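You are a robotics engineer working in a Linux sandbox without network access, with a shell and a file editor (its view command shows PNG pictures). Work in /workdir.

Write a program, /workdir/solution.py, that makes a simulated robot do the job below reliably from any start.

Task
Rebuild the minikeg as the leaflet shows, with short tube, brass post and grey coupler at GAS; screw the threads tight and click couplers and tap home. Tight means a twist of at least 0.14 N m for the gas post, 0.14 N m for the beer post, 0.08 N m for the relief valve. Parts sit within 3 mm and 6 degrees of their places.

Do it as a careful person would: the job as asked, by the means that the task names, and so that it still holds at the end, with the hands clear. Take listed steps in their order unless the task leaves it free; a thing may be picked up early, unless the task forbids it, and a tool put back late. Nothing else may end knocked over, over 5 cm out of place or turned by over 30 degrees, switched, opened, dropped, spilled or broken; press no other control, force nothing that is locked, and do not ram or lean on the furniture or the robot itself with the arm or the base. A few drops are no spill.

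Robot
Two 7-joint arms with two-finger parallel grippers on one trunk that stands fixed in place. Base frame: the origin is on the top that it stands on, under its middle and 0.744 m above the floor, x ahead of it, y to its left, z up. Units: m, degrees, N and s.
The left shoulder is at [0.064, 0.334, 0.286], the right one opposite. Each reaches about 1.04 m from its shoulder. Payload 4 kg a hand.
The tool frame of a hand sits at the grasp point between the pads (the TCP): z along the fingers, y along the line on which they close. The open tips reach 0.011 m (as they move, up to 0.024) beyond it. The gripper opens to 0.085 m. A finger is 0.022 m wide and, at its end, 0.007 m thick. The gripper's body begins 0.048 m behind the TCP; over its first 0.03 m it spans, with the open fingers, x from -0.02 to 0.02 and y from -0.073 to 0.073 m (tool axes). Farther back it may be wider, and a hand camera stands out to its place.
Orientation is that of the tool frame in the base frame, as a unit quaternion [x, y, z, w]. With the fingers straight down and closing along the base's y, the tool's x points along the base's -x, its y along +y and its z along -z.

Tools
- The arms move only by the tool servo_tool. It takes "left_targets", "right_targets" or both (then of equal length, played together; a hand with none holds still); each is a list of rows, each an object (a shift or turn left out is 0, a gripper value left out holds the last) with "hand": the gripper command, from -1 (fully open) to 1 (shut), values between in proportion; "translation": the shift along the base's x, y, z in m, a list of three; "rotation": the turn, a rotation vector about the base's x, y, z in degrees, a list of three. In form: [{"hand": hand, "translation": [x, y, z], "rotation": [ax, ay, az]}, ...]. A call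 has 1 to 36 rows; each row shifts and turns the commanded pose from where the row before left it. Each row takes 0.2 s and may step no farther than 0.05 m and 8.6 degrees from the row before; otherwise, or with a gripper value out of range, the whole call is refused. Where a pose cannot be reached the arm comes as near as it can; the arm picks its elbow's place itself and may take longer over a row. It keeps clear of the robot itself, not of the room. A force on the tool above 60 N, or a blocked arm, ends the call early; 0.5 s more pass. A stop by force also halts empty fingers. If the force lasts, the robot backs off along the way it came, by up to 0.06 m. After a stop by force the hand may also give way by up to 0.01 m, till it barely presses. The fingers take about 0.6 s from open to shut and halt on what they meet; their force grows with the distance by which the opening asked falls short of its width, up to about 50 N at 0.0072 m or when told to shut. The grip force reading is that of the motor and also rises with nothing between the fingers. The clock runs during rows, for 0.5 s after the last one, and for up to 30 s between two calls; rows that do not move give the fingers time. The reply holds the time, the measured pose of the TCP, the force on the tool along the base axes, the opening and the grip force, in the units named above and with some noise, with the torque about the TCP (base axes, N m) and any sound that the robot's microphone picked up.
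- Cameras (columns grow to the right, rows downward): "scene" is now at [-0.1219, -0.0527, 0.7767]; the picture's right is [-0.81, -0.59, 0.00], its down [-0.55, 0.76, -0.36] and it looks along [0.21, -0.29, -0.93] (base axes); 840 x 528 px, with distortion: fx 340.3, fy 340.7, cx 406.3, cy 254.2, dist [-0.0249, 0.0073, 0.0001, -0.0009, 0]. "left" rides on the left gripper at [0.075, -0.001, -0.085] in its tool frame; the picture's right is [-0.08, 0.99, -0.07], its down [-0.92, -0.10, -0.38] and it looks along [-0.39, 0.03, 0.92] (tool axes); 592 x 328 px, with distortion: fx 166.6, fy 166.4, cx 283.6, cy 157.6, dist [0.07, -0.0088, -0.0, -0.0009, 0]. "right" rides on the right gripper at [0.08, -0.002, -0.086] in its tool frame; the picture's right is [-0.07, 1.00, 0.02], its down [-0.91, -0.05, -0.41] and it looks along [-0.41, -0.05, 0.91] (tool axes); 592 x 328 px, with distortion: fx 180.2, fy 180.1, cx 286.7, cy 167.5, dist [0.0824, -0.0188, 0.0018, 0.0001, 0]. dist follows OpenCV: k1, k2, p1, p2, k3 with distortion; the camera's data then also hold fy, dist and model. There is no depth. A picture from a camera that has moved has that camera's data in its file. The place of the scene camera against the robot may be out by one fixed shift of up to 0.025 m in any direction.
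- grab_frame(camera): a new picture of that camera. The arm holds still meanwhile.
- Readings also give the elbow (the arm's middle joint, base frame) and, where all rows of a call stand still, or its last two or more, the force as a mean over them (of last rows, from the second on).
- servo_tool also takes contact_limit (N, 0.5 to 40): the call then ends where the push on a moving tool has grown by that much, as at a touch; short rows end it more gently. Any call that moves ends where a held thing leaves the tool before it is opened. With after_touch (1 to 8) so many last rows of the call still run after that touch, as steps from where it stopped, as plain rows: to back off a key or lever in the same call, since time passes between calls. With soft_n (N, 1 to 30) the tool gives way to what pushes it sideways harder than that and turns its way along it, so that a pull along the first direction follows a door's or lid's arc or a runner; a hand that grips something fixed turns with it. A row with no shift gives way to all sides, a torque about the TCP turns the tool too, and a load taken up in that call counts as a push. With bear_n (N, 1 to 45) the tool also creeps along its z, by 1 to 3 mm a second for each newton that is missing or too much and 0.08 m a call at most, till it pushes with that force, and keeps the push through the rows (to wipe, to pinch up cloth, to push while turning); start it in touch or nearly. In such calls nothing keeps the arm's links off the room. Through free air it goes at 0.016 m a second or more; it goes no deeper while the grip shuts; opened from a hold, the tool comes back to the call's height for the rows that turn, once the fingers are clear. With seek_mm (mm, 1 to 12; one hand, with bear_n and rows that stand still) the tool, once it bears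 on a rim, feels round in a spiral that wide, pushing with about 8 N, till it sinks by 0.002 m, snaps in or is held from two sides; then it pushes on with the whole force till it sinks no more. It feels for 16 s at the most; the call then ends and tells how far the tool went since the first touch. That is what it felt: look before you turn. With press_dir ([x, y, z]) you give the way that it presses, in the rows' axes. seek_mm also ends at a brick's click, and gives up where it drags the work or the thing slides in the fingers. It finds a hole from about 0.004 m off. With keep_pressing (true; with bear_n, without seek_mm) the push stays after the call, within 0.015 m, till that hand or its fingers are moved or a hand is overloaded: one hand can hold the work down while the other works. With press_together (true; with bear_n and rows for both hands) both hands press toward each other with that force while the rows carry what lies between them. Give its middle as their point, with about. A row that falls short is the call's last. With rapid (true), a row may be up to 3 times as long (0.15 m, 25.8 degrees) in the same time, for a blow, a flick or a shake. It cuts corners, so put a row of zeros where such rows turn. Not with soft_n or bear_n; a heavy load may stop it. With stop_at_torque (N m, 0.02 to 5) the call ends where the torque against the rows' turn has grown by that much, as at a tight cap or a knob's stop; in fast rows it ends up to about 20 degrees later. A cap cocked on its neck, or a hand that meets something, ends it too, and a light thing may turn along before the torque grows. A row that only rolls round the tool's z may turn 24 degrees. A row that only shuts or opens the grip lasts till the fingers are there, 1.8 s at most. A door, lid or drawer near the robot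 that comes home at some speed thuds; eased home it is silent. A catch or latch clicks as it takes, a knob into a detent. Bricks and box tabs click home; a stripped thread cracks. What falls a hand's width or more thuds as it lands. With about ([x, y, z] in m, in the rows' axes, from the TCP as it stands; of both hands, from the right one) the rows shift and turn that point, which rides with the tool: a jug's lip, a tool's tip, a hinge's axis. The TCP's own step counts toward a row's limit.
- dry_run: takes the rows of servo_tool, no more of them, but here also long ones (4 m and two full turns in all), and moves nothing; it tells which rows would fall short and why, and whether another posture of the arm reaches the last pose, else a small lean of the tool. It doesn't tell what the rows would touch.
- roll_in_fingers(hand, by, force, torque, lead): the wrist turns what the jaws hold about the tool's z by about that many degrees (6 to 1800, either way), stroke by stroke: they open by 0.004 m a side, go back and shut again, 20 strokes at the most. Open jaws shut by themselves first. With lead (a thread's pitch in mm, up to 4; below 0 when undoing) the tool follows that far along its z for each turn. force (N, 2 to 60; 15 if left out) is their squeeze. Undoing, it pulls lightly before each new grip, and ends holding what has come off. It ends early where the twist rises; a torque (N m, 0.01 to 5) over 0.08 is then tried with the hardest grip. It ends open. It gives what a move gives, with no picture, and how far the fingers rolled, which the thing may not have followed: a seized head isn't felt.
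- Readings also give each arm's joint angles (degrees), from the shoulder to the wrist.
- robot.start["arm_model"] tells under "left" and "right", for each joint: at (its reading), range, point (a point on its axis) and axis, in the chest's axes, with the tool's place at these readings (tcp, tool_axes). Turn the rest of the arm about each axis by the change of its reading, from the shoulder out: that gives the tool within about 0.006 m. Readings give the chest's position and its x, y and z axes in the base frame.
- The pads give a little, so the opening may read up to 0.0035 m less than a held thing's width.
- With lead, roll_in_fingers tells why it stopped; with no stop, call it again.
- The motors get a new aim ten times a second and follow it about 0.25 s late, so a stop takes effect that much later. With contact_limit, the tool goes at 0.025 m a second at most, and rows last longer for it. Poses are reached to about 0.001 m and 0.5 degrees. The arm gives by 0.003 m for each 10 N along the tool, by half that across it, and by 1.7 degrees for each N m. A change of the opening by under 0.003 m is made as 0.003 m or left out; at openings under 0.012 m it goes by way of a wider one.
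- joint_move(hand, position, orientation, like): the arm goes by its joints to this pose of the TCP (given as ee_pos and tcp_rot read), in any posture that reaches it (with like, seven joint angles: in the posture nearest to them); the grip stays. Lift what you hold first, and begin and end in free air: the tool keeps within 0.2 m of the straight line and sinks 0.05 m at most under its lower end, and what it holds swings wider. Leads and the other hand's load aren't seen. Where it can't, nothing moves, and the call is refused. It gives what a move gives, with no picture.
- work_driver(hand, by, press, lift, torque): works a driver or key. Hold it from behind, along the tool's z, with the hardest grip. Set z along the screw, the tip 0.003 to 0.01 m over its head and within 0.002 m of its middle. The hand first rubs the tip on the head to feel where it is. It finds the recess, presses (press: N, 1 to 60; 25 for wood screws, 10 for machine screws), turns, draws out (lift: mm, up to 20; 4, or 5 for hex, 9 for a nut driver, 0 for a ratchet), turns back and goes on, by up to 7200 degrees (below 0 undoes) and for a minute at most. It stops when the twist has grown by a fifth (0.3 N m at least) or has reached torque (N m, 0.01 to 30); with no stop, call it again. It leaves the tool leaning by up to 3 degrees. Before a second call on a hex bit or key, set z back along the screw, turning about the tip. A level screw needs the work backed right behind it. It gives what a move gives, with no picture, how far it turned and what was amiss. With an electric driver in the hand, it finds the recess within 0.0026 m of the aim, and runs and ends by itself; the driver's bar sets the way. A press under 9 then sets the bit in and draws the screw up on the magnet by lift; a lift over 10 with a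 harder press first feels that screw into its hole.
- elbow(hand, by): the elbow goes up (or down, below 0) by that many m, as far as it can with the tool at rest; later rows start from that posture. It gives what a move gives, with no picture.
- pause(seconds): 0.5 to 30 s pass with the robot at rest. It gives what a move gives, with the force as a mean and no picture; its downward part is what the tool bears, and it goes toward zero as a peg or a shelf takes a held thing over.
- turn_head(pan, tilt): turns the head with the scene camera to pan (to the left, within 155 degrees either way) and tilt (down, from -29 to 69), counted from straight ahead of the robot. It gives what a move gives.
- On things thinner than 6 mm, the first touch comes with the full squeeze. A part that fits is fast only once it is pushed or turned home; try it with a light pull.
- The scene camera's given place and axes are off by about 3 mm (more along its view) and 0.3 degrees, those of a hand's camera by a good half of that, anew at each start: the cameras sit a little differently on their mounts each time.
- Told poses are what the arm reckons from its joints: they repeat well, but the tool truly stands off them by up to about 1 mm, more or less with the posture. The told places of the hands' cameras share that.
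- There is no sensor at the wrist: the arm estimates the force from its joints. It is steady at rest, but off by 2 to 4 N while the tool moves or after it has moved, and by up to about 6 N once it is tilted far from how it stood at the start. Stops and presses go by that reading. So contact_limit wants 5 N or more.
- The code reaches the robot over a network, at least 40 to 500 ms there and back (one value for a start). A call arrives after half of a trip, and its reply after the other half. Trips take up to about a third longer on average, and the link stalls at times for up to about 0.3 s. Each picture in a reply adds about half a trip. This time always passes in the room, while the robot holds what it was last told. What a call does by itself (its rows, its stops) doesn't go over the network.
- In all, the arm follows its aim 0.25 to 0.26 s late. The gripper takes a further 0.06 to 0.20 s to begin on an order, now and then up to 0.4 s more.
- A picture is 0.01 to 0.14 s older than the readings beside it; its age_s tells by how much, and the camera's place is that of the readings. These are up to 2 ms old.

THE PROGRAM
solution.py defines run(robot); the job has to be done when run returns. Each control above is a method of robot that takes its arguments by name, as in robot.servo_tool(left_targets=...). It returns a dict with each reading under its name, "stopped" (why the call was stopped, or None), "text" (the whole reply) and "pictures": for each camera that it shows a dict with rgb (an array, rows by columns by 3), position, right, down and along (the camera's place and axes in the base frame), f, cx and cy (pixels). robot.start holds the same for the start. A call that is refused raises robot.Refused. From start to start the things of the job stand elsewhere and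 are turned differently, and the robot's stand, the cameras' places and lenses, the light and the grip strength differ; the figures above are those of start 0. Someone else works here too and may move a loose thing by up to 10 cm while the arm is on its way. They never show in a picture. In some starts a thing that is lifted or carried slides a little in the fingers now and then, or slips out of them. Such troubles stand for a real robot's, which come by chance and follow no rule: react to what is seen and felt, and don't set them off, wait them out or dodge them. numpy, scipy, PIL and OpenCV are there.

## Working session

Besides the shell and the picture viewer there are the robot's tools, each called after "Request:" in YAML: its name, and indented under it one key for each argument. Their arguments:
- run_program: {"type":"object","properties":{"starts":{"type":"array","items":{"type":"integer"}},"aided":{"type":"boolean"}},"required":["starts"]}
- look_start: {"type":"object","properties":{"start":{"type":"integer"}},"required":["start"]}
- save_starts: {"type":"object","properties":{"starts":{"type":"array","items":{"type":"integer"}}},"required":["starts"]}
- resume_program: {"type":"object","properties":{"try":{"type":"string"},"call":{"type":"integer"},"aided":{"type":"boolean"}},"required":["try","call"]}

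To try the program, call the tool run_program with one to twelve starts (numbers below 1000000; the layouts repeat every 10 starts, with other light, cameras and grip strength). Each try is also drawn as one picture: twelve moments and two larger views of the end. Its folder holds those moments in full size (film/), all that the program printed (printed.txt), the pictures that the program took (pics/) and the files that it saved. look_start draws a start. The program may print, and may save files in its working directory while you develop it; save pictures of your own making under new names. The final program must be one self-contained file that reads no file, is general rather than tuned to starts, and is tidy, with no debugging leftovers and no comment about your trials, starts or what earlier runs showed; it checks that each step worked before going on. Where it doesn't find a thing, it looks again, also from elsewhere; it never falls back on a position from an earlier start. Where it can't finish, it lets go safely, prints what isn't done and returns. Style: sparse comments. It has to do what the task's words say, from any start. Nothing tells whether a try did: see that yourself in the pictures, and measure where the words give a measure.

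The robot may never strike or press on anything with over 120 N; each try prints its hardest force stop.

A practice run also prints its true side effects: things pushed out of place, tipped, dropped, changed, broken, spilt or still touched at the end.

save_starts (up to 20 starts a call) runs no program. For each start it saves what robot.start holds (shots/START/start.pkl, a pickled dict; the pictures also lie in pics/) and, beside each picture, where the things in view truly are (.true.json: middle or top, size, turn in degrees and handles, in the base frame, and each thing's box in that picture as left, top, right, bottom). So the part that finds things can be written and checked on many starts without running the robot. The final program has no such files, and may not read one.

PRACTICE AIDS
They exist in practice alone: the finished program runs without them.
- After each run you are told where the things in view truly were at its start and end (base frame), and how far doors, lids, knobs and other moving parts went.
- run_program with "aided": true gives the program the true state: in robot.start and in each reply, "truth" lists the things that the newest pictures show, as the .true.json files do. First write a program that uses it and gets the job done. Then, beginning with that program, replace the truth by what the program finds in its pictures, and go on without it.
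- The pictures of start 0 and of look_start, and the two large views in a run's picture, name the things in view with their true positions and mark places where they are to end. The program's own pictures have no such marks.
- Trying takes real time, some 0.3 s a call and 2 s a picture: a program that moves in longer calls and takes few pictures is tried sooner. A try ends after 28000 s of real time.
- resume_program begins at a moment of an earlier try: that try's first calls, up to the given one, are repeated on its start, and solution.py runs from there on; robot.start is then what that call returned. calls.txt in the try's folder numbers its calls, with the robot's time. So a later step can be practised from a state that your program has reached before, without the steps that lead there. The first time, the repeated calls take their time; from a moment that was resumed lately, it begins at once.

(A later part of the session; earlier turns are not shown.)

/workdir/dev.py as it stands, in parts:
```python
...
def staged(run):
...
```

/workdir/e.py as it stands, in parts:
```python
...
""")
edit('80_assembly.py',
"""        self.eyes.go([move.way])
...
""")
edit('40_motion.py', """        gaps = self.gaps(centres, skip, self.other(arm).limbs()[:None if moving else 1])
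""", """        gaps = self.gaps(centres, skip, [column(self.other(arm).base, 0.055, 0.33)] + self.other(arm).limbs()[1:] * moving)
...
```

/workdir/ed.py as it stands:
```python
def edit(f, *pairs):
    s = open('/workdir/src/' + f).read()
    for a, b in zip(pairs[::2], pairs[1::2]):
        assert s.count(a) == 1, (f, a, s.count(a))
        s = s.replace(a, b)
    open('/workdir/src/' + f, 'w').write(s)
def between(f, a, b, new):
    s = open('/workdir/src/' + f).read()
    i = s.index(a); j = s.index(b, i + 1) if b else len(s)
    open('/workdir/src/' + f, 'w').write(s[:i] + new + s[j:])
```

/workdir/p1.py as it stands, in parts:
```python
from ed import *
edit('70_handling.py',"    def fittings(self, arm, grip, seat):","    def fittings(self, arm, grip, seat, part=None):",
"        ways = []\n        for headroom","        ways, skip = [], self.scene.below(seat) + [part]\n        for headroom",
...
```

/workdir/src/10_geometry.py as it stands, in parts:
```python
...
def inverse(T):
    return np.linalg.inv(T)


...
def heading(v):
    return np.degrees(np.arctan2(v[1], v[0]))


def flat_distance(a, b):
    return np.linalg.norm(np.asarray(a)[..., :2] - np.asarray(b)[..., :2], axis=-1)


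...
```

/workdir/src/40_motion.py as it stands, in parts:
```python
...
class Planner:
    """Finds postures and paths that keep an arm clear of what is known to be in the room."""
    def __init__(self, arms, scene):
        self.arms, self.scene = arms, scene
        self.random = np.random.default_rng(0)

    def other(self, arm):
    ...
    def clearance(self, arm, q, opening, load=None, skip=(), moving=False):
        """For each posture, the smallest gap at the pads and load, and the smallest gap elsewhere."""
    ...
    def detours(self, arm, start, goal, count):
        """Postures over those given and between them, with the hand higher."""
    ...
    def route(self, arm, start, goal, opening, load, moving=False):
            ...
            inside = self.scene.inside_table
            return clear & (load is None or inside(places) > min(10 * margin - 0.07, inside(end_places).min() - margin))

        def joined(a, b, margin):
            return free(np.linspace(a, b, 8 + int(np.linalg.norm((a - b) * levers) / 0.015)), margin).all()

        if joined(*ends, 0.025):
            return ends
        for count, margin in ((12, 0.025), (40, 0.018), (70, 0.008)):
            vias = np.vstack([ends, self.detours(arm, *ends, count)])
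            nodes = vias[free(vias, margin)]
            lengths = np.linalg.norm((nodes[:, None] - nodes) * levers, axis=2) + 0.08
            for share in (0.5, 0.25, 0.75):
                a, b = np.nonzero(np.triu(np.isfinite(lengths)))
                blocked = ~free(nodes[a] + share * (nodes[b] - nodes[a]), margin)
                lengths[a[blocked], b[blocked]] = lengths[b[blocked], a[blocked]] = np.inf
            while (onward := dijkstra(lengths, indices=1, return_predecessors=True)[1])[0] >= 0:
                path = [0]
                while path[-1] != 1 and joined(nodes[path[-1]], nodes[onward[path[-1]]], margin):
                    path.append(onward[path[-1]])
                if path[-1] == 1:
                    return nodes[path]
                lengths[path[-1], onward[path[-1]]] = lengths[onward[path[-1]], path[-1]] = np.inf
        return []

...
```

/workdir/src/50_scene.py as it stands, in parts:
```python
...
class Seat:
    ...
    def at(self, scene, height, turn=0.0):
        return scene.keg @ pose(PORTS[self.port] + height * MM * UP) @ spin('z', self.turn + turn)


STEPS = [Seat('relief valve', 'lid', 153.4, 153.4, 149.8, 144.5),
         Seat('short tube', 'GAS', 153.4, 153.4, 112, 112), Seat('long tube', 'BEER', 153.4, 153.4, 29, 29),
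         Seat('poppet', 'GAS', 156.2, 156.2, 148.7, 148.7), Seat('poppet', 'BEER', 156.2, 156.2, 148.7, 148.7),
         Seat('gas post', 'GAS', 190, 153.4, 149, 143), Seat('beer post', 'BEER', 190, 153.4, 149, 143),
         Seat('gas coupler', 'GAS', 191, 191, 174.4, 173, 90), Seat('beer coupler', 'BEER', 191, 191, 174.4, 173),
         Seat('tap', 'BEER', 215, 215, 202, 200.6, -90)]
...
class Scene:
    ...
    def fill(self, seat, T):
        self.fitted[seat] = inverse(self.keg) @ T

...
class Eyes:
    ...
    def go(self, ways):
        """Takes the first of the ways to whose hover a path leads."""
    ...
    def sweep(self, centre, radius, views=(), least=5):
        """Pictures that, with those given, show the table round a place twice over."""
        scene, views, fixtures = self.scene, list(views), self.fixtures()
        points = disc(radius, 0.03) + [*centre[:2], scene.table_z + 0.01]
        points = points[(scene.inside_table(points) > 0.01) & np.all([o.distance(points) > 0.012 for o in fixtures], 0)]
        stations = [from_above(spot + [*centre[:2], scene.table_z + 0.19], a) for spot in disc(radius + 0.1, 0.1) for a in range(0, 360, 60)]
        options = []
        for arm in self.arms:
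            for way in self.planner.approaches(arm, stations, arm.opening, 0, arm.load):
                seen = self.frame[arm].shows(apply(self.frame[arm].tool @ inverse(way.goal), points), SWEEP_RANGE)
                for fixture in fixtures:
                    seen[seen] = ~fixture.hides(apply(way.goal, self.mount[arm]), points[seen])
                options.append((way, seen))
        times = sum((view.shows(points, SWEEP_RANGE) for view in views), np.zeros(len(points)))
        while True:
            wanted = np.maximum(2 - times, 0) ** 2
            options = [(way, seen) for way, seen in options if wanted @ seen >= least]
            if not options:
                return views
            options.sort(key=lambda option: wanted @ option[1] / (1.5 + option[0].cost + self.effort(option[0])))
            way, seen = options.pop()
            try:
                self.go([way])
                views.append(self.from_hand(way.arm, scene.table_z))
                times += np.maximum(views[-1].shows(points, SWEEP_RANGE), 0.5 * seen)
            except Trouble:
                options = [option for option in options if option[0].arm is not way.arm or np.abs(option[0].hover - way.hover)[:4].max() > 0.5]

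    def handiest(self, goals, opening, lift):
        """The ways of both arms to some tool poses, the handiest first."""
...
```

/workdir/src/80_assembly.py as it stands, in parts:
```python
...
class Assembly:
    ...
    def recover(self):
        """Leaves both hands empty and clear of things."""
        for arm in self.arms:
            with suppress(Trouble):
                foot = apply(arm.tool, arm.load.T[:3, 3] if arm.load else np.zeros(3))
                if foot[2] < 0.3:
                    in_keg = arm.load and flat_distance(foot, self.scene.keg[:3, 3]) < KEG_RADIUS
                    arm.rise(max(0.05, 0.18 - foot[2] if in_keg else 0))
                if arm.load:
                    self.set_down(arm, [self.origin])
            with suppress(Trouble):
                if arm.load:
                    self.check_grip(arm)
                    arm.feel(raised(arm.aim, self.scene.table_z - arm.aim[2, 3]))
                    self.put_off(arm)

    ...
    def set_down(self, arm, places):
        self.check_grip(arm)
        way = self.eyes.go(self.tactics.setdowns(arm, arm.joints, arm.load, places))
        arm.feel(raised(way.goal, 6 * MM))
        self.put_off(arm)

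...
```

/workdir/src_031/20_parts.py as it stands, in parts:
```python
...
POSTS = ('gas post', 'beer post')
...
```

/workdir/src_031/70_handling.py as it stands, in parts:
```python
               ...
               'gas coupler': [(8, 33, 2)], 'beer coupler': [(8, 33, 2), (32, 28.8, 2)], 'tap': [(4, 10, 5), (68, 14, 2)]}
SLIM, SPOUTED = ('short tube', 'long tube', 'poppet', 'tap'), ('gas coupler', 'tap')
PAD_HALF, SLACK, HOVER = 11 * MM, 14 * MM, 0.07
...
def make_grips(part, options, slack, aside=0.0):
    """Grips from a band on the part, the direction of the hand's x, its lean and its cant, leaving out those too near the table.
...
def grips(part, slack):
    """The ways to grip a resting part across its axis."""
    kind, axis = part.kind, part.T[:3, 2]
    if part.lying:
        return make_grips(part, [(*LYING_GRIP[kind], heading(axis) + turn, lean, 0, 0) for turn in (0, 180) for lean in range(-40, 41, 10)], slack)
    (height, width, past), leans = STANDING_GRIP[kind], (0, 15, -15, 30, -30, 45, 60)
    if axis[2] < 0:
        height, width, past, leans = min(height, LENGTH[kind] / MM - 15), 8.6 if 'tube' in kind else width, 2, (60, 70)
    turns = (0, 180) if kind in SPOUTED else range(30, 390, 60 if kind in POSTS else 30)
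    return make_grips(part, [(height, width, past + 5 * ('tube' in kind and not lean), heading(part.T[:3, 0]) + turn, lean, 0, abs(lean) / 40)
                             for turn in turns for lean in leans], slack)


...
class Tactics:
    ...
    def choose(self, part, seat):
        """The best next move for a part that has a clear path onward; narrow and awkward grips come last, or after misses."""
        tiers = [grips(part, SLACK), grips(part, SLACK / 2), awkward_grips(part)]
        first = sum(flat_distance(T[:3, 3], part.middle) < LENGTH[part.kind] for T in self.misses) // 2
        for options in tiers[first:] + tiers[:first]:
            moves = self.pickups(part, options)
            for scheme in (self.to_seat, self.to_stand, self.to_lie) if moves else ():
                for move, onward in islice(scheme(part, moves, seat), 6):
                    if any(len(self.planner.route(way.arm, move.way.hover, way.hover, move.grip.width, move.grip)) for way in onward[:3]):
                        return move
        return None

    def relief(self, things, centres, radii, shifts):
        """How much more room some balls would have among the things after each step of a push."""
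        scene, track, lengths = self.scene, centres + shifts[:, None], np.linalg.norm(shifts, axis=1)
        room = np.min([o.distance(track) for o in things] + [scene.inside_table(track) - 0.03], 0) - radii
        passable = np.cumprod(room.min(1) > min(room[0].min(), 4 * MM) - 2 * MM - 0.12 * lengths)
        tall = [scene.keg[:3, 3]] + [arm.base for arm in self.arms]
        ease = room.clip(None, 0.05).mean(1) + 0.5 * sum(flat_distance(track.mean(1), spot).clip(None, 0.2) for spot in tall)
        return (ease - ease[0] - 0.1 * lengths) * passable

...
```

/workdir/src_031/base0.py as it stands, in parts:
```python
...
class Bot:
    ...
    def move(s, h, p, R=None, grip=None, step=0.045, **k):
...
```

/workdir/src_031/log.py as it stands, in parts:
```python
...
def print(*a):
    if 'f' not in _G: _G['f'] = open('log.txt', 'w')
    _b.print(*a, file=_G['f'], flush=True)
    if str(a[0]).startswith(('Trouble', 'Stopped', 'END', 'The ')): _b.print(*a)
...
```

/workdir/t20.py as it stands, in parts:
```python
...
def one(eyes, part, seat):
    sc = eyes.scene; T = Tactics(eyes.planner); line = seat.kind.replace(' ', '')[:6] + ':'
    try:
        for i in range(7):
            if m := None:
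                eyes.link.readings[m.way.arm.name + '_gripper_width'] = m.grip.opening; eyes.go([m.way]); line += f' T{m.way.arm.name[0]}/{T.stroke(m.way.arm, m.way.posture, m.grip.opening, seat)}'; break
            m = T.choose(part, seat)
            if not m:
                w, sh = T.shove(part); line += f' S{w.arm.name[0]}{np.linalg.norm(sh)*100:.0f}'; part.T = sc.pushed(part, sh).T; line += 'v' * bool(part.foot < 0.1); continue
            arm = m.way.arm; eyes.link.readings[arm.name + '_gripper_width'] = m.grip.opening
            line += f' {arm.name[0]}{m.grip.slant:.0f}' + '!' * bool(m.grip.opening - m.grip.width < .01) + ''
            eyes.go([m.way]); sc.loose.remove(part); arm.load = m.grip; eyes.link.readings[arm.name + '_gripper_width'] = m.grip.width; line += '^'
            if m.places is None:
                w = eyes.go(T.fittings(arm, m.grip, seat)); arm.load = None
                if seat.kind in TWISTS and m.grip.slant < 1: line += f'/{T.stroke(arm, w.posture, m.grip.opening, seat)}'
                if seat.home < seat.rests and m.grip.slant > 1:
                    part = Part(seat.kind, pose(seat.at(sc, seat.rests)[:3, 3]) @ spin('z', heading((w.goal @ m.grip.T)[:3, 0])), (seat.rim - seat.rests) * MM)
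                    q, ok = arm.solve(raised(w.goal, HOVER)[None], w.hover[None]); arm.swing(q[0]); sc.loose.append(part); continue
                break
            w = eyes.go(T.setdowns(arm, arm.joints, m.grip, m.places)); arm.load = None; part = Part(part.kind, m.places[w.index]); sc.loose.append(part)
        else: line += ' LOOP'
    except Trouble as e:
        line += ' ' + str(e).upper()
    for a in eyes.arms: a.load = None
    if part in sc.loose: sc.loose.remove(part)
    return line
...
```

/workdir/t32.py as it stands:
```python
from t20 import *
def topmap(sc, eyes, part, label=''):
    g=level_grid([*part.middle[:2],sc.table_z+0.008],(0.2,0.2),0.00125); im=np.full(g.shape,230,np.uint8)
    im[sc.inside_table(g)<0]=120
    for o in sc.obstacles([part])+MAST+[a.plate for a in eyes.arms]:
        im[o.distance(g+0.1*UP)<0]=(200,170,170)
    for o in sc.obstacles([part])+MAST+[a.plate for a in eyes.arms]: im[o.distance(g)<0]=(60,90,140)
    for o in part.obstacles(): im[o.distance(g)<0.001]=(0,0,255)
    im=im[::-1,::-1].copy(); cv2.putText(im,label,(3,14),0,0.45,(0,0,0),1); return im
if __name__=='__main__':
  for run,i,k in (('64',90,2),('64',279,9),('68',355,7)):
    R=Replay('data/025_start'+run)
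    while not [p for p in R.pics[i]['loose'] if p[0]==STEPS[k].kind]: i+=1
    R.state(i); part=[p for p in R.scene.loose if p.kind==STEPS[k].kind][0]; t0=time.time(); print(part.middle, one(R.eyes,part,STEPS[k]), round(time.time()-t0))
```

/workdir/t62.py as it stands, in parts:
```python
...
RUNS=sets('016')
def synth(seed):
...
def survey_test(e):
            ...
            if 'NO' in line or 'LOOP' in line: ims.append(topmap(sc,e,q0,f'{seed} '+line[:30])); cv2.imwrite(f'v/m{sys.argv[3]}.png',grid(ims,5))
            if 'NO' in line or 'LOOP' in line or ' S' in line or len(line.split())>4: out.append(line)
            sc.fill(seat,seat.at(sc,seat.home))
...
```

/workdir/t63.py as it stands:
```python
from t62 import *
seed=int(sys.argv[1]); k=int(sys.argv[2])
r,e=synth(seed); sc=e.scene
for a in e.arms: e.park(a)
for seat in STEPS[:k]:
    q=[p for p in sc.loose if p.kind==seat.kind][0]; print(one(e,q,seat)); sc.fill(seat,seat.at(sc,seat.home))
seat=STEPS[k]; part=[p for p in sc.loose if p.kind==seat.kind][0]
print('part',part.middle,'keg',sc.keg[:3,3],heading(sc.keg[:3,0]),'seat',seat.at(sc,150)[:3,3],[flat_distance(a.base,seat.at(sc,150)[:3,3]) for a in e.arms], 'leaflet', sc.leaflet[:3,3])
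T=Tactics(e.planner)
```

```bash
cd /workdir && cat ed.py && python3 - <<'EOF'
from ed import *
edit('70_handling.py',
'''                for move, onward in islice(scheme(part, moves, seat), 6):
                    if any(len(self.planner.route(way.arm, move.way.hover, way.hover, move.grip.width, move.grip)) for way in onward[:3]):
                        return move
        return None
''',
'''                for move, onward in islice(scheme(part, moves, seat), 6):
                    if self.has_paths(move, onward):
                        return move
        return None

    def has_paths(self, move, onward):
        arm, hover, grip, route = move.way.arm, move.way.hover, move.grip, self.planner.route
        there = len(route(arm, arm.joints, hover, grip.opening, None))
        return there and any(len(route(arm, hover, way.hover, grip.width, grip)) for way in onward[:3])
''',
'''"""The best next move for a part that has a clear path onward; narrow and awkward grips come last, or after misses."""''',
'''"""The best next move for a part; narrow and awkward grips come last, or after misses."""''',
'''    return make_grips(part, [(height, width, past + 5 * ('tube' in kind and not lean), heading(part.T[:3, 0]) + turn, lean, 0, abs(lean) / 40)
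                             for turn in turns for lean in leans], slack)
''',
'''    options = [(height, width, past + 5 * ('tube' in kind and not lean), heading(part.T[:3, 0]) + turn, lean, 0, abs(lean) / 40)
               for turn in turns for lean in leans]
    if kind in POSTS and axis[2] > 0:
        options += [(*HIGH_POST_GRIP, heading(part.T[:3, 0]) + turn, 0, 0, 4) for turn in turns]
    return make_grips(part, options, slack)
''',
'''SLIM, SPOUTED =''', '''HIGH_POST_GRIP = (20, 26, 4)
SLIM, SPOUTED =''')
EOF
export OMP_NUM_THREADS=1 && (python3 t62.py "[19,23]" sp 0 & python3 t62.py "[34]" sp 1; wait)
```

```text
def edit(f, *pairs):
    s = open('/workdir/src/' + f).read()
    for a, b in zip(pairs[::2], pairs[1::2]):
        assert s.count(a) == 1, (f, a, s.count(a))
        s = s.replace(a, b)
    open('/workdir/src/' + f, 'w').write(s)
def between(f, a, b, new):
    s = open('/workdir/src/' + f).read()
    i = s.index(a); j = s.index(b, i + 1) if b else len(s)
    open('/workdir/src/' + f, 'w').write(s[:i] + new + s[j:])
34  29
19 gas post n2 [15, 18] | relief valve n2 [19, 18] | relief: Sr15v r60 l0/120 | shortt: r75 NO CLEAR PATH 45
23 gas post n2 [18, 14] | shortt: r15 NO CLEAR PATH | gascou: l53 NO CLEAR PATH 36
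```

```bash
cd /workdir && cat > t63d.py <<'EOF'
from t62 import *
import dev
seed=int(sys.argv[1])
r,e=synth(seed); sc=e.scene; survey_test(e)
_route=Planner.route
def route(self,arm,start,goal,opening,load,moving=False):
    t0=time.time(); p=_route(self,arm,start,goal,opening,load,moving)
    if len(p)!=2:
        qq=np.linspace(start,goal,14)
        print('   ',arm.name,moving,bool(load),np.degrees(start).round(),np.degrees(goal).round(),len(p),round(time.time()-t0,1),(np.minimum(*self.clearance(arm,qq,opening,load,moving=moving))*1000).round())
    return p
Planner.route=route
for seat in STEPS:
    q=[p for p in sc.loose if p.kind==seat.kind][0]; print(q.middle); print(one(e,q,seat)); sc.fill(seat,seat.at(sc,seat.home))
EOF
export OMP_NUM_THREADS=1; python3 t63d.py 19 > o0.txt & python3 t63d.py 23 > o1.txt; wait; cat o0.txt o1.txt
```

```text
[0.14 0.34 0.01]
    right False False [  88.   58.   30.   55.  -34.   61. -149.] [ 73.  45.   0.  89. -44.  32. -98.] 3 0.1 [34. 32. 29. 26. 23. 19. 16. 13. 10.  8.  7.  7.  7.  4.]
    right False True [  76.   61.    0.   53.  -13.   38. -156.] [  81.   63.    0.   74.  129.   23. -142.] 3 0.1 [47. 39. 43. 38. 33. 29. 23. 22. 19. 16. 14. 13. 12. 12.]
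    right True True [  76.   61.    0.   53.  -13.   38. -156.] [  81.   63.    0.   74.  129.   23. -142.] 4 0.1 [47. 46. 41. 37. 33. 29. 23. 22. 19. 16. 14. 13. 12. 12.]
    left False True [ -60.   22.  -30.  131.   21.   32. -106.] [  72.   21.    0.   98.   -0.   61. -145.] 3 0.1 [ 39.  54.  44.  14.   0. -10.  -7.   3.  19.  42.  50.  20.  20.  30.]
    right True False [  81.   63.    0.   74.  129.   23. -142.] [-60.   3.   0.  93.  -0.  83. -30.] 4 0.1 [  12.  -29.  -49.  -50. -121. -147. -127.  -74.  -12.   55.  129.  201.  219.  207.]
    left True True [ -60.   22.  -30.  131.   21.   32. -106.] [  72.   21.    0.   98.   -0.   61. -145.] 3 0.1 [ 70.  75.  44.  14.   0. -10.  -7.   3.  19.  42.  50.  20.  20.  30.]
relief: Sr15v r60^ l0^/120
[0.12 0.19 0.  ]
    right False False [-60.   3.   0.  93.  -0.  83. -30.] [ 66.  41. -30.  99.  36.  40. 132.] 3 0.1 [207. 212. 184. 124.  88.  79.  88.  80.  44. -11.  21.  53.  58.  27.]
    right False True [ 66.  41. -30.  99.  36.  40. 132.] [  99.   55.    0.   83.   36.  109. -156.] 3 0.0 [ 27.  26.  13.   8.  20.  35.  12.  -6. -19. -28. -16. -10.   7.  14.]
    right True False [-60.   3.   0.  93.  -0.  83. -30.] [ 66.  41. -30.  99.  36.  40. 132.] 3 0.1 [207. 212. 184. 124.  88.  79.  88.  80.  44. -11.  21.  53.  58.  27.]
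    right True True [ 66.  41. -30.  99.  36.  40. 132.] [ 130.   71.   65.   85.    4.   94. -114.] 0 0.1 [ 27.   3.  -2.   5.   2.  -6. -28. -43. -53. -59. -68. -41. -13.  13.]
shortt: r75^ NO CLEAR PATH
[ 0.19 -0.31  0.06]
    left False False [-60.   3.   0.  93.  -0.  83. -60.] [ 78.  53.   0.  41.  -0.  86. -44.] 4 0.1 [203. 216. 212. 137.  65.  39.  36.  31.  14.  -8.  47. 134. 116.  28.]
    right True False [ 66.  41. -30.  99.  36.  40. 132.] [-60.   3.   0.  93.  -0.  83.  90.] 3 0.1 [ 27.  49.  47.  22.   2.  37. 111. 103. 107. 129. 167. 200. 212. 199.]
    left True False [-60.   3.   0.  93.  -0.  83. -60.] [ 78.  53.   0.  41.  -0.  86. -44.] 3 0.1 [203. 216. 212. 137.  65.  39.  36.  31.  14.  -8.  47. 134. 116.  20.]
longtu: l0^
[ 0.19 -0.37  0.05]
    left False True [ 80.  70.   0.  16.  -0.  94. -13.] [ 68.  13.   0. 107.  -0.  60. -97.] 3 0.1 [23. 29. 34. 41. 48. 58. 70. 73. 56. 52. 40. 21. 25. 29.]
    left True True [ 80.  70.   0.  16.  -0.  94. -13.] [ 68.  13.   0. 107.  -0.  60. -97.] 3 0.1 [ 5. 15. 25. 33. 43. 55. 69. 73. 56. 52. 40. 21. 25. 29.]
poppet: l0^
[0.15 0.14 0.02]
    right False False [-60.   3.   0.  93.  -0.  83.  90.] [ 79.  35.   0.  97.  -0.  48. -21.] 3 0.1 [197. 209. 188. 144. 111.  90.  85.  96.  29.  17.  51.  45.  48.  51.]
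    right False True [ 79.  35.   0.  97.  -0.  48. -21.] [ 49.   3.   0. 119.  -0.  58.  -5.] 3 0.1 [27. 44. 49. 39. 21.  9. -2.  7. 16. 10. 20. 23. 26. 29.]
    right True False [-60.   3.   0.  93.  -0.  83.  90.] [ 79.  35.   0.  97.  -0.  48. -21.] 3 0.1 [197. 209. 188. 144. 111.  90.  85.  96.  29.  17.  51.  45.  48.  51.]
    right True True [ 79.  35.   0.  97.  -0.  48. -21.] [ 49.   3.   0. 119.  -0.  58.  -5.] 3 0.1 [63. 60. 49. 39. 21.  9. -2.  7. 16. 10. 20. 23. 26. 29.]
poppet: r0^
[ 0.11 -0.17  0.01]
    left False False [-60.   3.   0.  93.  -0.  83. -60.] [97. 39.  0. 98. 29. 45. 76.] 3 0.2 [201. 215. 191. 113.  46.   8. -12. -21. -18.  -1.  31. -23. -40.  24.]
    left False True [97. 39.  0. 98. 29. 45. 76.] [73. 59.  0. 53. 18. 79. 56.] 3 0.2 [24. 21. 16. 13.  5. -6. -8. -1. 13. 16. 20. 23. 28. 34.]
    left True False [-60.   3.   0.  93.  -0.  83. -60.] [97. 39.  0. 98. 29. 45. 76.] 3 0.2 [201. 215. 191. 113.  46.   8. -12. -21. -18.  -1.  31. -23. -40.  24.]
    left True True [97. 39.  0. 98. 29. 45. 76.] [73. 59.  0. 53. 18. 79. 56.] 4 0.1 [ 24.  21.  16.  13.   5.  -6.  -8. -10.  -5.   6.  20.  23.  28.  34.]
    right False True [ 31.  38.   0. 106.   8.  65.   9.] [-20.  62. -30.  91.  -6.  83. 146.] 3 0.1 [17. 22. 28. 22. 17. 14. 13. 12. 12. 15. 20. 26. 25. 19.]
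    left True False [73. 59.  0. 53. 18. 79. 56.] [-60.   3.   0.  93.  -0.  83. -60.] 3 0.1 [ 34.  55.  26. -40. -24.  -6.   7.   1.   8.  78. 149. 219. 216. 203.]
    left False False [-60.   3.   0.  93.  -0.  83. -60.] [ 63.  51.   0.  67.  -0.  62. -63.] 3 0.1 [202. 216. 220. 151.  78.   6. -12. -11. -13. -24. -42. -15.  59.  30.]
    left False True [ 63.  51.   0.  67.  -0.  62. -63.] [ 68.  12.   0. 105.  -0.  63.  23.] 3 0.1 [ 18.  32.  25.  21.   6.   6.   4. -11.  -5.  16.  31.  33.  25.  27.]
    right True False [-20.  62. -30.  91.  -6.  83. 146.] [-60.   3.   0.  93.  -0.  83.  90.] 3 0.1 [ 19.  17.  21.  29.  43.  62.  85. 112. 143. 178. 200. 198. 197. 196.]
    left True False [-60.   3.   0.  93.  -0.  83. -60.] [ 63.  51.   0.  67.  -0.  62. -63.] 3 0.1 [202. 216. 220. 151.  78.   6. -12. -11. -13. -24. -42. -15.  59.  30.]
    left True True [ 63.  51.   0.  67.  -0.  62. -63.] [ 68.  12.   0. 105.  -0.  63. -22.] 3 0.1 [ 36.  30.  23.  19.   3.   6.   4. -11.  -5.  14.  31.  33.  25.  27.]
gaspos: l110^ r60^ l0^/120
[0.01 0.11 0.01]
    right False False [-60.   3.   0.  93.  -0.  83.  90.] [ 90.  37.   0.  99. -11.  51. -49.] 3 0.1 [194. 204. 180. 136. 107.  93.  98.  63.  17.  38.   5.  19.  33.  15.]
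    right False True [ 90.  37.   0.  99. -11.  51. -49.] [ 24.  29.   0. 116.   2.  45.   8.] 3 0.1 [ 16.  19.  19.  10. -16. -34. -40. -58. -52. -32. -16.   2.  24.  46.]
    right True False [-60.   3.   0.  93.  -0.  83.  90.] [ 90.  37.   0.  99. -11.  51. -49.] 3 0.1 [194. 204. 180. 136. 107.  93.  98.  63.  17.  38.   5.  19.  33.  15.]
    right True True [ 90.  37.   0.  99. -11.  51. -49.] [ 24.  29.   0. 116.   2.  45.   8.] 4 0.1 [ 16.  19.  19.  10. -16. -34. -40. -58. -52. -32. -16.   2.  24.  46.]
    left False False [-60.   3.   0.  93.  -0.  83. -60.] [75. 60.  0. 56. 29. 77. 62.] 3 0.1 [201. 216. 219. 150.  79.  17.   1.   3.  -7. -30. -48.  -0.  60.  32.]
    left True False [-60.   3.   0.  93.  -0.  83. -60.] [75. 60.  0. 56. 29. 77. 62.] 3 0.1 [201. 216. 219. 150.  79.  17.   1.   3.  -7. -30. -48.  -0.  60.  32.]
beerpo: r100^ l60^ l0^/120
[0.06 0.25 0.01]
    right False False [-60.   3.   0.  93.  -0.  83.  90.] [ 71.  40. -30. 110.  85.  21.  97.] 3 0.4 [193. 209. 204. 164. 115.  79.  63.  59.  31. -32. -12.  41.  65.  14.]
    right False True [ 71.  40. -30. 110.  85.  21.  97.] [ 60.  70.   0.  60. -95.  41. 122.] 5 0.1 [ -1.  10.  13.   8.  -8. -21. -29. -33. -31. -24. -11.   8.  32.  36.]
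    left True False [ 67.  26.   0.  84.  -0.  70. -80.] [-60.   3.   0.  93.  -0.  83. -60.] 3 0.1 [ 34.  75.  87.  61.  37.  24.  22.  32.  52.  97. 159. 216. 210. 203.]
    right True False [-60.   3.   0.  93.  -0.  83.  90.] [ 71.  40. -30. 110.  85.  21.  97.] 4 0.1 [193. 209. 204. 164. 115.  79.  63.  59.  31. -32. -12.  41.  65.  14.]
    right True True [ 71.  40. -30. 110.  85.  21.  97.] [ 60.  70.   0.  60. -95.  41. 122.] 3 0.1 [ -1.  10.  13.   8.  -8. -21. -29. -33. -31. -24. -11.   8.  32.  36.]
    left False True [ -12.   20.   30.  133.  -19.   32. -124.] [ 68.  11.   0. 104.  -0.  65. -97.] 3 0.1 [17. 35. 37. 22. 18. 20. 26. 39. 59. 86. 61. 45. 26. 19.]
    right True False [ 60.  70.   0.  60. -95.  41. 122.] [-60.   3.   0.  93.  -0.  83.  90.] 4 0.1 [ 29. -30. -53. -24.   7. -30. -48. -46. -23.  21.  82. 149. 219. 195.]
    left True True [ -12.   20.   30.  133.  -19.   32. -124.] [ 68.  11.   0. 104.  -0.  65. -97.] 3 0.1 [60. 68. 37. 22. 18. 20. 26. 39. 59. 86. 61. 45. 26. 19.]
gascou: r64^ l0^
[0.07 0.08 0.01]
    right False False [-60.   3.   0.  93.  -0.  83.  90.] [ 64.  42.   0.  99. -32.  65. 109.] 3 0.1 [195. 200. 199. 164. 141. 118. 102. 101.  74.  30.   7. -13.  -0.   9.]
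    right False True [ 64.  42.   0.  99. -32.  65. 109.] [ 78.  53.   0.  73.  -6.  89. 136.] 3 0.1 [11. 11. 12. 12. 11. 10.  8.  5.  3.  1.  1.  3.  7. 12.]
    right True False [-60.   3.   0.  93.  -0.  83.  90.] [ 64.  42.   0.  99. -32.  65. 109.] 3 0.1 [195. 200. 199. 164. 141. 118. 102. 101.  74.  30.   7. -13.  -0.   9.]
    right True True [ 64.  42.   0.  99. -32.  65. 109.] [ 78.  53.   0.  73.  -6.  89. 136.] 3 0.1 [11. 11. 12. 12. 11. 10.  8.  5.  3.  1.  1.  3.  7. 12.]
    right False False [ 47.  69. -30.  61.  -4.  99. 140.] [ 77.  31.   0. 107.  -0.  42.  73.] 3 0.1 [18. 19. 19. 19. 18. 15. 12. 10. 10. 13. 18. 23. 24. 25.]
    right False True [ 77.  31.   0. 107.  -0.  42.  73.] [ 49.   1.   0. 116.  -0.  63.  85.] 3 0.1 [ 17.  13.   7.  -6. -21. -28. -22.  -4.  10.  22.  26.  13.  11.  19.]
    right True False [ 47.  69. -30.  61.  -4.  99. 140.] [ 77.  31.   0. 107.  -0.  42.  73.] 3 0.1 [18. 19. 19. 19. 18. 15. 12. 10. 10. 13. 18. 23. 24. 25.]
    right True True [ 77.  31.   0. 107.  -0.  42.  73.] [ 49.   1.   0. 116.  -0.  63.  55.] 4 0.1 [ 26.  14.   8.  -5. -17. -26. -24. -10.   9.  22.  26.  13.  11.  19.]
beerco: r64!^ r54^ r0^
[ 0.18 -0.43  0.06]
    right False False [ 49.   1.   0. 116.  -0.  63.  55.] [-42.  10.   0. 138.  -1.  47.  -2.] 3 0.1 [ 19.   9.  31.  55.  77.  98. 117. 120. 109.  81.  56.  35.  22.  18.]
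    right False True [-42.  10.   0. 138.  -1.  47.  -2.] [ 63.   5.   0. 108.  13.  76.  52.] 3 0.1 [ -5.  11.  35.  61.  87. 115. 125. 119. 102.  86.  55.  31.  22.  28.]
    right True False [ 49.   1.   0. 116.  -0.  63.  55.] [-42.  10.   0. 138.  -1.  47.  -2.] 3 0.1 [ 19.   9.  31.  55.  77.  98. 117. 120. 109.  81.  56.  35.  22.  18.]
    right True True [-42.  10.   0. 138.  -1.  47.  -2.] [ 32.   0.   0. 113. -16.  71. -73.] 3 0.1 [ 55.  63.  72.  85. 100. 115. 123. 127. 119.  96.  67.  43.  21.  28.]
    right False False [ 32.  -1.   0. 109. -15.  75. -74.] [ 49.  -2.   0. 108.  -0.  74.  85.] 3 0.1 [17. 16. 16. 15. 14. 14. 14. 14. 14. 15. 15. 16. 18. 19.]
    right True False [ 32.  -1.   0. 109. -15.  75. -74.] [ 49.  -2.   0. 108.  -0.  74.  85.] 3 0.1 [17. 16. 16. 15. 14. 14. 14. 14. 14. 15. 15. 16. 18. 19.]
tap: r15^ r0^
[0.16 0.27 0.01]
    right False False [ 74.  58.   0.  51. -16.  68. -98.] [  80.   51.    0.   66.   -0.   62. -127.] 3 0.1 [21. 18. 16. 13. 11.  9.  7.  5.  4.  3.  3.  2.  2.  3.]
    right False True [  80.   51.    0.   66.   -0.   62. -127.] [  60.   48.    0.   73.   -0.   59. -107.] 3 0.1 [ 3. 19. 27. 22. 18. 16. 14. 14. 16. 18. 22. 27. 32. 40.]
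    right True False [ 74.  58.   0.  51. -16.  68. -98.] [  80.   51.    0.   66.   -0.   62. -127.] 3 0.0 [21. 18. 16. 13. 11.  9.  7.  5.  4.  3.  3.  2.  2.  3.]
    right True True [  80.   51.    0.   66.   -0.   62. -127.] [  61.   48.    0.   74.   -0.   59. -137.] 3 0.1 [ 3. 19. 29. 25. 22. 20. 19. 19. 19. 21. 24. 28. 32. 38.]
    left False False [-60.   3.   0.  93.   0.  83. 150.] [47. 46.  0. 97. 19. 75. 18.] 3 0.1 [165. 138.  97.  59.  25.  -4. -27. -24. -34. -38. -19.  14.  51.  25.]
    left True False [-60.   3.   0.  93.   0.  83. 150.] [47. 46.  0. 97. 19. 75. 18.] 3 0.1 [165. 138.  97.  59.  25.  -4. -27. -24. -34. -38. -19.  14.  51.  25.]
    right False True [  61.   48.    0.   72.   -0.   60. -121.] [79. 22.  0. 96. -0. 62. 95.] 3 0.1 [39. 36. 33. 26. 21.  8.  1. -1.  6.  3. 12. 27. 25. 30.]
    left True False [  59.   57.   30.   84.   -3.   89. -149.] [ -60.    3.    0.   93.    0.   83. -120.] 4 0.1 [ 50.  47.  14. -26. -34. -31. -25. -24.   4.  37.  71. 108. 148. 179.]
    right True True [  61.   48.    0.   72.   -0.   60. -121.] [ 79.  22.   0.  96.  -0.  62. -25.] 3 0.1 [41. 35. 28. 20. 18.  2.  1. -1.  8.  3. 12. 27. 25. 30.]
relief: r90^ l50^ r0^/120
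[-0.04  0.42  0.02]
    right False False [ 79.  22.   0.  96.  -0.  62. -25.] [ 92.  74. -65.  28.  74.  87. -66.] 4 0.1 [ 23.  19.  33.  -4. -44. -61. -48. -21. -22. -14.  -3.   6.  11.  11.]
    right False True [ 92.  74. -65.  28.  74.  87. -66.] [ 79.  18.   0.  99.   8.  49. -29.] 3 0.2 [ 13.  14.  10.   1. -13. -29. -39. -40. -30. -22.  -7.  38.  38.  30.]
    right True False [ 79.  22.   0.  96.  -0.  62. -25.] [ 92.  74. -65.  28.  74.  87. -66.] 4 0.2 [ 23.  19.  27.  -7. -44. -75. -58. -46. -31. -24. -14.  -4.   9.  11.]
    right True True [ 92.  74. -65.  28.  74.  87. -66.] [ 83.  22.   0.  94.  15.  58. -66.] 0 0.2 [ 13.  11.  -0.  -9. -20. -31. -50. -68. -74. -50. -17.  24.  39.  30.]
    right True True [ 92.  74. -65.  28.  74.  87. -66.] [ 81.  19.   0.  97.  13.  53. -49.] 0 0.2 [ 13.  11.   0.  -9. -21. -34. -47. -60. -84. -47. -18.  24.  39.  30.]
    right True True [ 92.  74. -65.  28.  74.  87. -66.] [ 79.  18.   0.  99.   8.  49. -29.] 0 0.2 [ 13.  10.  -0. -10. -24. -39. -46. -63. -87. -53. -15.  24.  38.  30.]
    right True True [ 92.  74. -65.  28.  74.  87. -66.] [ 84.  24.   0.  90.  16.  63. -82.] 0 0.1 [ 13.  12.  -1. -10. -21. -38. -54. -77. -62. -50. -17.  19.  38.  30.]
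shortt: r15^ NO CLEAR PATH
[ 0.18 -0.12  0.06]
    right False False [ 92.  74. -65.  28.  74.  87. -66.] [ 59.  -2.   0. 128.  -0.  54. -78.] 4 0.2 [ 11.   2. -15. -33. -42. -37. -13.  24.  48.  41.  57.  65.  70.  60.]
    right False True [ 59.  -2.   0. 128.  -0.  54. -78.] [  76.    9.    0.   94.   -0.   77. -112.] 3 0.1 [-10.  -1.  13.  25.  38.  47.  34.  22.  10.   9.  18.  19.  22.  30.]
    right True False [ 92.  74. -65.  28.  74.  87. -66.] [ 59.  -2.   0. 128.  -0.  54. -78.] 4 0.3 [ 11.  -7. -26. -47. -67. -71. -38.  17.  48.  41.  57.  65.  70.  60.]
    right True True [ 59.  -2.   0. 128.  -0.  54. -78.] [  76.    9.    0.   94.   -0.   77. -112.] 3 0.1 [34. 42. 50. 59. 59. 47. 34. 22. 10.  9. 18. 19. 22. 30.]
longtu: r0^
[ 0.17 -0.18  0.05]
    left False False [ -60.    3.    0.   93.    0.   83. -120.] [78. 38.  0. 83.  0. 59. 14.] 3 0.1 [179. 130.  73.  27.  10.   4.  12.  29.  59.  97. 158. 141. 104.  34.]
    left True False [ -60.    3.    0.   93.    0.   83. -120.] [78. 38.  0. 83.  0. 59. 14.] 3 0.1 [179. 130.  73.  27.  10.   4.  12.  29.  59.  97. 158. 141. 104.  34.]
poppet: l0^
[0.04 0.44 0.02]
    left False False [ 55.  -5.   0. 127.   0.  58.  55.] [-93.  23.   0. 136.   3.  51.   2.] 3 0.1 [19. 26. 59. 85. 77. 51. 40. 43. 61. 78. 71. 61. 51. 41.]
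    left False True [-93.  23.   0. 136.   3.  51.   2.] [71. 29.  0. 92. -2. 90. -4.] 4 0.1 [ 27.  44.  65.  75.  49.   8. -25. -41. -38.  29.  50.  22.  21.  29.]
    left True False [ 55.  -5.   0. 127.   0.  58.  55.] [-93.  23.   0. 136.   3.  51.   2.] 3 0.1 [19. 26. 59. 85. 77. 51. 40. 43. 61. 78. 71. 61. 51. 41.]
    left True True [-93.  23.   0. 136.   3.  51.   2.] [ 44.  12.   0. 118. -31.  66. -52.] 3 0.1 [41. 53. 63. 70. 69. 65. 40. 22. 12. 15. 30. 17. 20. 29.]
poppet: l30^
[0.08 0.53 0.01]
    left False False [ 44.  12.   0. 118. -31.  66. -52.] [-125.   33.    0.  134.  -32.   51.  -11.] 3 0.1 [26. 41. 41. 17.  3.  1. -1. 12. 30. 54. 76. 72. 53. 49.]
    left False True [-125.   33.    0.  134.  -32.   51.  -11.] [ -47.   53.   30.   97.  -10.   85. -157.] 3 0.1 [38. 36. 33. 30. 27. 24. 23. 23. 24. 27. 32. 39. 48. 60.]
    left True False [ 44.  12.   0. 118. -31.  66. -52.] [-125.   33.    0.  134.  -32.   51.  -11.] 3 0.1 [26. 41. 41. 17.  3.  1. -1. 12. 30. 54. 76. 72. 53. 49.]
    left False False [-132.   48.  -30.  118.  -15.   56.  146.] [-96.  19. -30. 138.  21.  27. 109.] 3 0.1 [29. 20. 14. 10.  7.  5.  4.  4.  6.  8. 12. 16. 23. 30.]
    left False True [-96.  19. -30. 138.  21.  27. 109.] [ 55.  -7.   0. 125.   0.  62. -50.] 3 0.1 [18. 35. 65. 64. 41. 27. 23. 23. 30. 51. 86. 66. 31. 27.]
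    left True False [-132.   48.  -30.  118.  -15.   56.  146.] [-96.  19. -30. 138.  21.  27. 109.] 3 0.1 [29. 20. 14. 10.  7.  5.  4.  4.  6.  8. 12. 16. 23. 30.]
    left True True [-96.  19. -30. 138.  21.  27. 109.] [ 55.  -7.   0. 125.   0.  62. -50.] 3 0.1 [68. 68. 70. 64. 41. 27. 23. 23. 30. 51. 86. 66. 31. 27.]
gaspos: l50^ l0^/120
[0.09 0.22 0.01]
    right False False [-60.   3.   0.  93.  -0.  83.  -0.] [ 72.  68.   0.  39. -22. 101. -75.] 3 0.4 [199. 212. 218. 172. 110.  60.  27.   6.   2.  21.  63.  39.   7.  14.]
    right False True [ 72.  68.   0.  39. -22. 101. -75.] [  62.   61.    0.   74.   33.   98. -154.] 5 0.3 [ 14.  -7. -23. -45. -63. -60. -52. -33. -13.  -5.  14.  35.  54.  68.]
    right True False [-60.   3.   0.  93.  -0.  83.  -0.] [ 72.  68.   0.  39. -22. 101. -75.] 3 0.2 [199. 212. 218. 172. 110.  60.  27.   6.   2.  21.  63.  39.   7.  14.]
    right True True [ 72.  68.   0.  39. -22. 101. -75.] [  62.   61.    0.   74.   33.   98. -154.] 4 0.2 [ 14.  -7. -23. -45. -63. -60. -52. -33. -13.  -5.  14.  35.  54.  68.]
    right False False [  62.   61.    0.   74.   33.   98. -154.] [  36.   30.    0.  112.   -0.   39. -126.] 3 0.1 [51. 40. 30. 21. 14.  9.  6.  4.  4.  5.  9. 14. 21. 30.]
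    right False True [  36.   30.    0.  112.   -0.   39. -126.] [ 76.  13.   0. 104.  -0.  64. -22.] 3 0.1 [18. 32. 51. 73. 82. 64. 43. 26. 23. 32. 41. 23. 19. 27.]
    right True False [  62.   61.    0.   74.   33.   98. -154.] [  36.   30.    0.  112.   -0.   39. -126.] 3 0.1 [51. 40. 30. 21. 14.  9.  6.  4.  4.  5.  9. 14. 21. 30.]
    right True True [  36.   30.    0.  112.   -0.   39. -126.] [ 76.  13.   0. 104.  -0.  64. -22.] 3 0.1 [68. 79. 91. 96. 82. 64. 43. 26. 23. 32. 41. 23. 19. 27.]
beerpo: r60!^ r0^/120
[-0.02  0.24  0.01]
    right False False [ 76.  13.   0. 104.  -0.  64. -22.] [153.  64.  65.  92. -24.  40. 116.] 0 0.1 [ 39.  13.   5.  -2.  -7. -22. -35. -19. -57. -70. -30.   5.  32.  45.]
    left False False [ -60.    3.    0.   93.    0.   83. -120.] [162.  36.  30. 131.  -8.  57.  23.] 3 1.8 [179. 112.  55.  18.   9.  15.  54.   8. -19. -21. -29. -79.   2.  40.]
    left False True [162.  36.  30. 131.  -8.  57.  23.] [  68.   59.   30.   85.    3.   86. -145.] 0 0.2 [ 33.  23. -17. -45. -65. -76. -65. -69. -79. -79. -49. -37. -12.  26.]
    left False True [162.  36.  30. 131.  -8.  57.  23.] [  41.   57.   30.   91.  -19.   93. -164.] 0 0.2 [ 33.  20. -12. -46. -71. -55. -33. -67. -67. -66. -53. -39.   3.  21.]
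    left False True [162.  36.  30. 131.  -8.  57.  23.] [  63.   55.    0.   89.   34.   82. -156.] 4 0.3 [ 33.  28. -11. -39. -61. -59. -66. -73. -75. -76. -41. -28. -13.  23.]
    left True False [ -60.    3.    0.   93.    0.   83. -120.] [162.  36.  30. 131.  -8.  57.  23.] 0 2.9 [179. 112.  55.  18.   9.  15.  54.   8. -19. -21. -29. -79.   2.  40.]
gascou: l53 NO CLEAR PATH
[ 0.3  -0.23  0.01]
    right False True [  8.  42.   0. 106. -12.  71. -10.] [  56.   57.   30.   88.    1.   87. -148.] 3 0.1 [35. 31. 28. 24. 21. 18. 16. 16. 15. 16. 18. 22. 29. 39.]
    right False False [  56.   57.   30.   88.    1.   87. -148.] [  -3.   23.  -30.  128.   21.   34. -102.] 3 0.1 [40. 31. 24. 20. 16. 13. 10.  6.  4.  7. 14. 22. 32. 42.]
    right False True [  -3.   23.  -30.  128.   21.   34. -102.] [  76.   12.    0.  103.   -0.   65. -112.] 3 0.1 [ 17.  25.  38.  57.  80. 105. 114.  91.  65.  43.  33.  39.  15.  19.]
    right True False [  56.   57.   30.   88.    1.   87. -148.] [  -3.   23.  -30.  128.   21.   34. -102.] 3 0.1 [40. 31. 24. 20. 16. 13. 10.  6.  4.  7. 14. 22. 32. 42.]
    right True True [  -3.   23.  -30.  128.   21.   34. -102.] [  76.   12.    0.  103.   -0.   65. -127.] 3 0.1 [ 60.  68.  77.  86.  96. 107. 114.  91.  65.  43.  33.  39.  15.  19.]
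beerco: r54^ r0^
[ 0.16 -0.25  0.06]
    left False False [ -60.    3.    0.   93.    0.   83. -120.] [ 80.  46.   0.  70.   0.  65. -54.] 3 0.1 [179. 126.  65.  28.  16.  21.  32.  39.  52.  86. 137. 162.  90.  11.]
    left True False [ -60.    3.    0.   93.    0.   83. -120.] [ 80.  46.   0.  70.   0.  65. -54.] 3 0.1 [179. 126.  65.  28.  16.  21.  32.  39.  52.  86. 137. 162.  90.  11.]
tap: l0^
```

```bash
cd /workdir && python3 - <<'EOF'
from ed import *
between('70_handling.py', '                for move, onward in islice(scheme(part, moves, seat), 6):', '    def relief(',
'''                winding = []
                for move, onward in scheme(part, moves, seat)[:6]:
                    if (bends := self.bends(move, onward)) < 3:
                        return move
                    winding += [move] * (bends < np.inf)
                if winding:
                    return winding[0]
        return None

    def bends(self, move, onward):
        """How many bends the paths to a part and onward have; infinity if there is no path."""
        arm, hover, grip, route = move.way.arm, move.way.hover, move.grip, self.planner.route
        there = len(route(arm, arm.joints, hover, grip.opening, None)) or np.inf
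        return there + min(len(route(arm, hover, way.hover, grip.width, grip)) or np.inf for way in onward[:3]) - 4

''')
edit('40_motion.py',
'''        self.random = np.random.default_rng(0)
''', '''        self.random, self.waypoints = np.random.default_rng(0), {arm: [] for arm in arms}
''',
'''        for count, margin in ((12, 0.025), (40, 0.018), (70, 0.008)):
            vias = np.vstack([ends, self.detours(arm, *ends, count)])
''', '''        for count, margin in ((12, 0.025), (40, 0.018), (70, 0.008), (120, 0.008)):
            vias = np.vstack([ends, self.detours(arm, *ends, count), *self.waypoints[arm][-30:] * (count > 40)])
''',
'''                if path[-1] == 1:
                    return nodes[path]
''', '''                if path[-1] == 1:
                    self.waypoints[arm].extend(nodes[path[1:]])
                    return nodes[path]
''')
edit('80_assembly.py',
'''                if arm.load:
                    self.set_down(arm, [self.origin])
''', '''                if arm.load:
                    self.tactics.misses.append(self.origin @ inverse(arm.load.T))
                    self.set_down(arm, [self.origin])
''')
EOF
export OMP_NUM_THREADS=1 && (timeout 560 python3 t62.py "[19,23]+list(range(42,54))" sp 0 > o0.txt & timeout 560 python3 t62.py "list(range(54,68))" sp 1 > o1.txt; wait); cat o0.txt o1.txt
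```

```text
19 gas post n2 [15, 18] | relief valve n2 [19, 18] | relief: Sr15v r60 l0/120 | shortt: r75 NO CLEAR PATH 47
23 gas post n2 [18, 14] 51
42 relief valve n2 [15, 15] 32
43 poppet n2 [19, 18] 36
44  26
45 gas post n5 [14, -15] 28
46  26
47 gas post n2 [15, 14] 47
48  21
49 beer post n2 [15, 15] 26
50 relief valve n2 [14, 14] 26
51 beerco: Sl3v Sl13v r74 r54 r0 49
52 gas post n2 [14, 15] | relief valve n2 [14, 14] 28
53  30
54 poppet n2 [15, 15] | beer post n1 [14, 14] 28
55 poppet n3 [-22, -23] | gas post n2 [14, 15] | beer post n2 [18, 19] | beer coupler n2 [14, 14] | poppet: NO WAY TO PICK IT UP 56
56 gas post n2 [14, 14] | gas coupler n2 [15, 14] 30
57  26
58  32
59 gas post n2 [15, 14] | beer coupler n2 [14, 15] 31
60 gas post n2 [15, 14] 25
61  32
62  26
63  49
64  27
65  23
66 short tube n2 [14, 15] 21
67 poppet n2 [14, 14] | beer post n2 [15, 14] | gas coupler n2 [19, 14] 39
```

```bash
cd /workdir && python3 - <<'EOF'
s=open('t20.py').read()
a=s.index("            eyes.go([m.way]); sc.loose.remove(part); arm.load = m.grip"); b=s.index("        else: line += ' LOOP'")
body=s[a:b]
new="            try:\n"+''.join('    '+l+'\n' for l in body.rstrip('\n').split('\n'))+"""            except Trouble:
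                line += '(x)'; T.misses.append(m.way.goal); arm.load = None
                if part not in sc.loose: sc.loose.append(part)
"""
s=s[:a]+new+s[b:]
open('t20.py','w').write(s)
s=open('t62.py').read().replace("or ' S' in line or","or ' S' in line or '(x)' in line or"); open('t62.py','w').write(s)
EOF
cp v/m1.png v/m55.png; export OMP_NUM_THREADS=1; python3 t62.py "[19]" sp 0 & python3 t63.py 55 4; wait; python3 -c "
import cv2
cv2.imwrite('v/m55c.png',cv2.resize(cv2.imread('v/m55.png')[:321,:322],None,fx=1.5,fy=1.5))"
```

```text
relief: r105!^ l60^ r0^/120
shortt: l30^
longtu: l0^
poppet: l0^
part [0.04 0.4  0.02] keg [ 0.18  0.13 -0.  ] 81.40244410003855 seat [0.18 0.18 0.15] [np.float64(0.19172765308365453), np.float64(0.5287660665040275)] leaflet [ 0.39  0.5  -0.  ]
19 gas post n2 [15, 18] | relief valve n2 [19, 18] | relief: Sr15v r60 l0/120 | shortt: r75(x) r65 49
```

View /workdir/v/m55c.png

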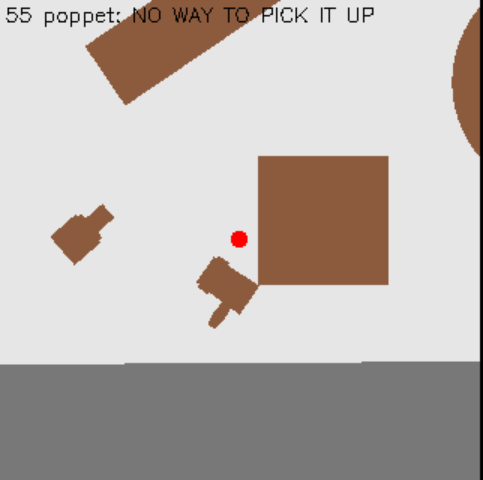

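```bash
cd /workdir && cat > t64.py <<'EOF'
from t62 import *
for run in RUNS:
    r,e=staged(run); sc=e.scene
    d=sorted((round(1000*min(flat_distance(p.middle,b) for b in [a.base for a in e.arms])),p.kind) for p in sc.loose)[:3]
    m=sorted((round(1000*flat_distance(p.middle,np.zeros(3))),p.kind) for p in sc.loose)[:1]
    print(run[-2:],d,m)
EOF
OMP_NUM_THREADS=1 python3 t64.py
```

```text
30 [(208, 'long tube'), (265, 'poppet'), (267, 'beer coupler')] [(163, 'poppet')]
31 [(87, 'relief valve'), (247, 'gas coupler'), (302, 'tap')] [(187, 'long tube')]
32 [(154, 'relief valve'), (251, 'long tube'), (286, 'poppet')] [(133, 'tap')]
33 [(100, 'short tube'), (101, 'beer coupler'), (125, 'gas coupler')] [(104, 'gas post')]
34 [(111, 'short tube'), (249, 'beer coupler'), (271, 'gas coupler')] [(210, 'tap')]
35 [(187, 'relief valve'), (242, 'short tube'), (267, 'tap')] [(171, 'long tube')]
36 [(279, 'long tube'), (283, 'gas coupler'), (327, 'gas post')] [(186, 'long tube')]
37 [(154, 'relief valve'), (281, 'long tube'), (311, 'tap')] [(171, 'tap')]
38 [(230, 'short tube'), (314, 'long tube'), (314, 'tap')] [(223, 'poppet')]
39 [(238, 'short tube'), (281, 'tap'), (332, 'long tube')] [(189, 'tap')]
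```

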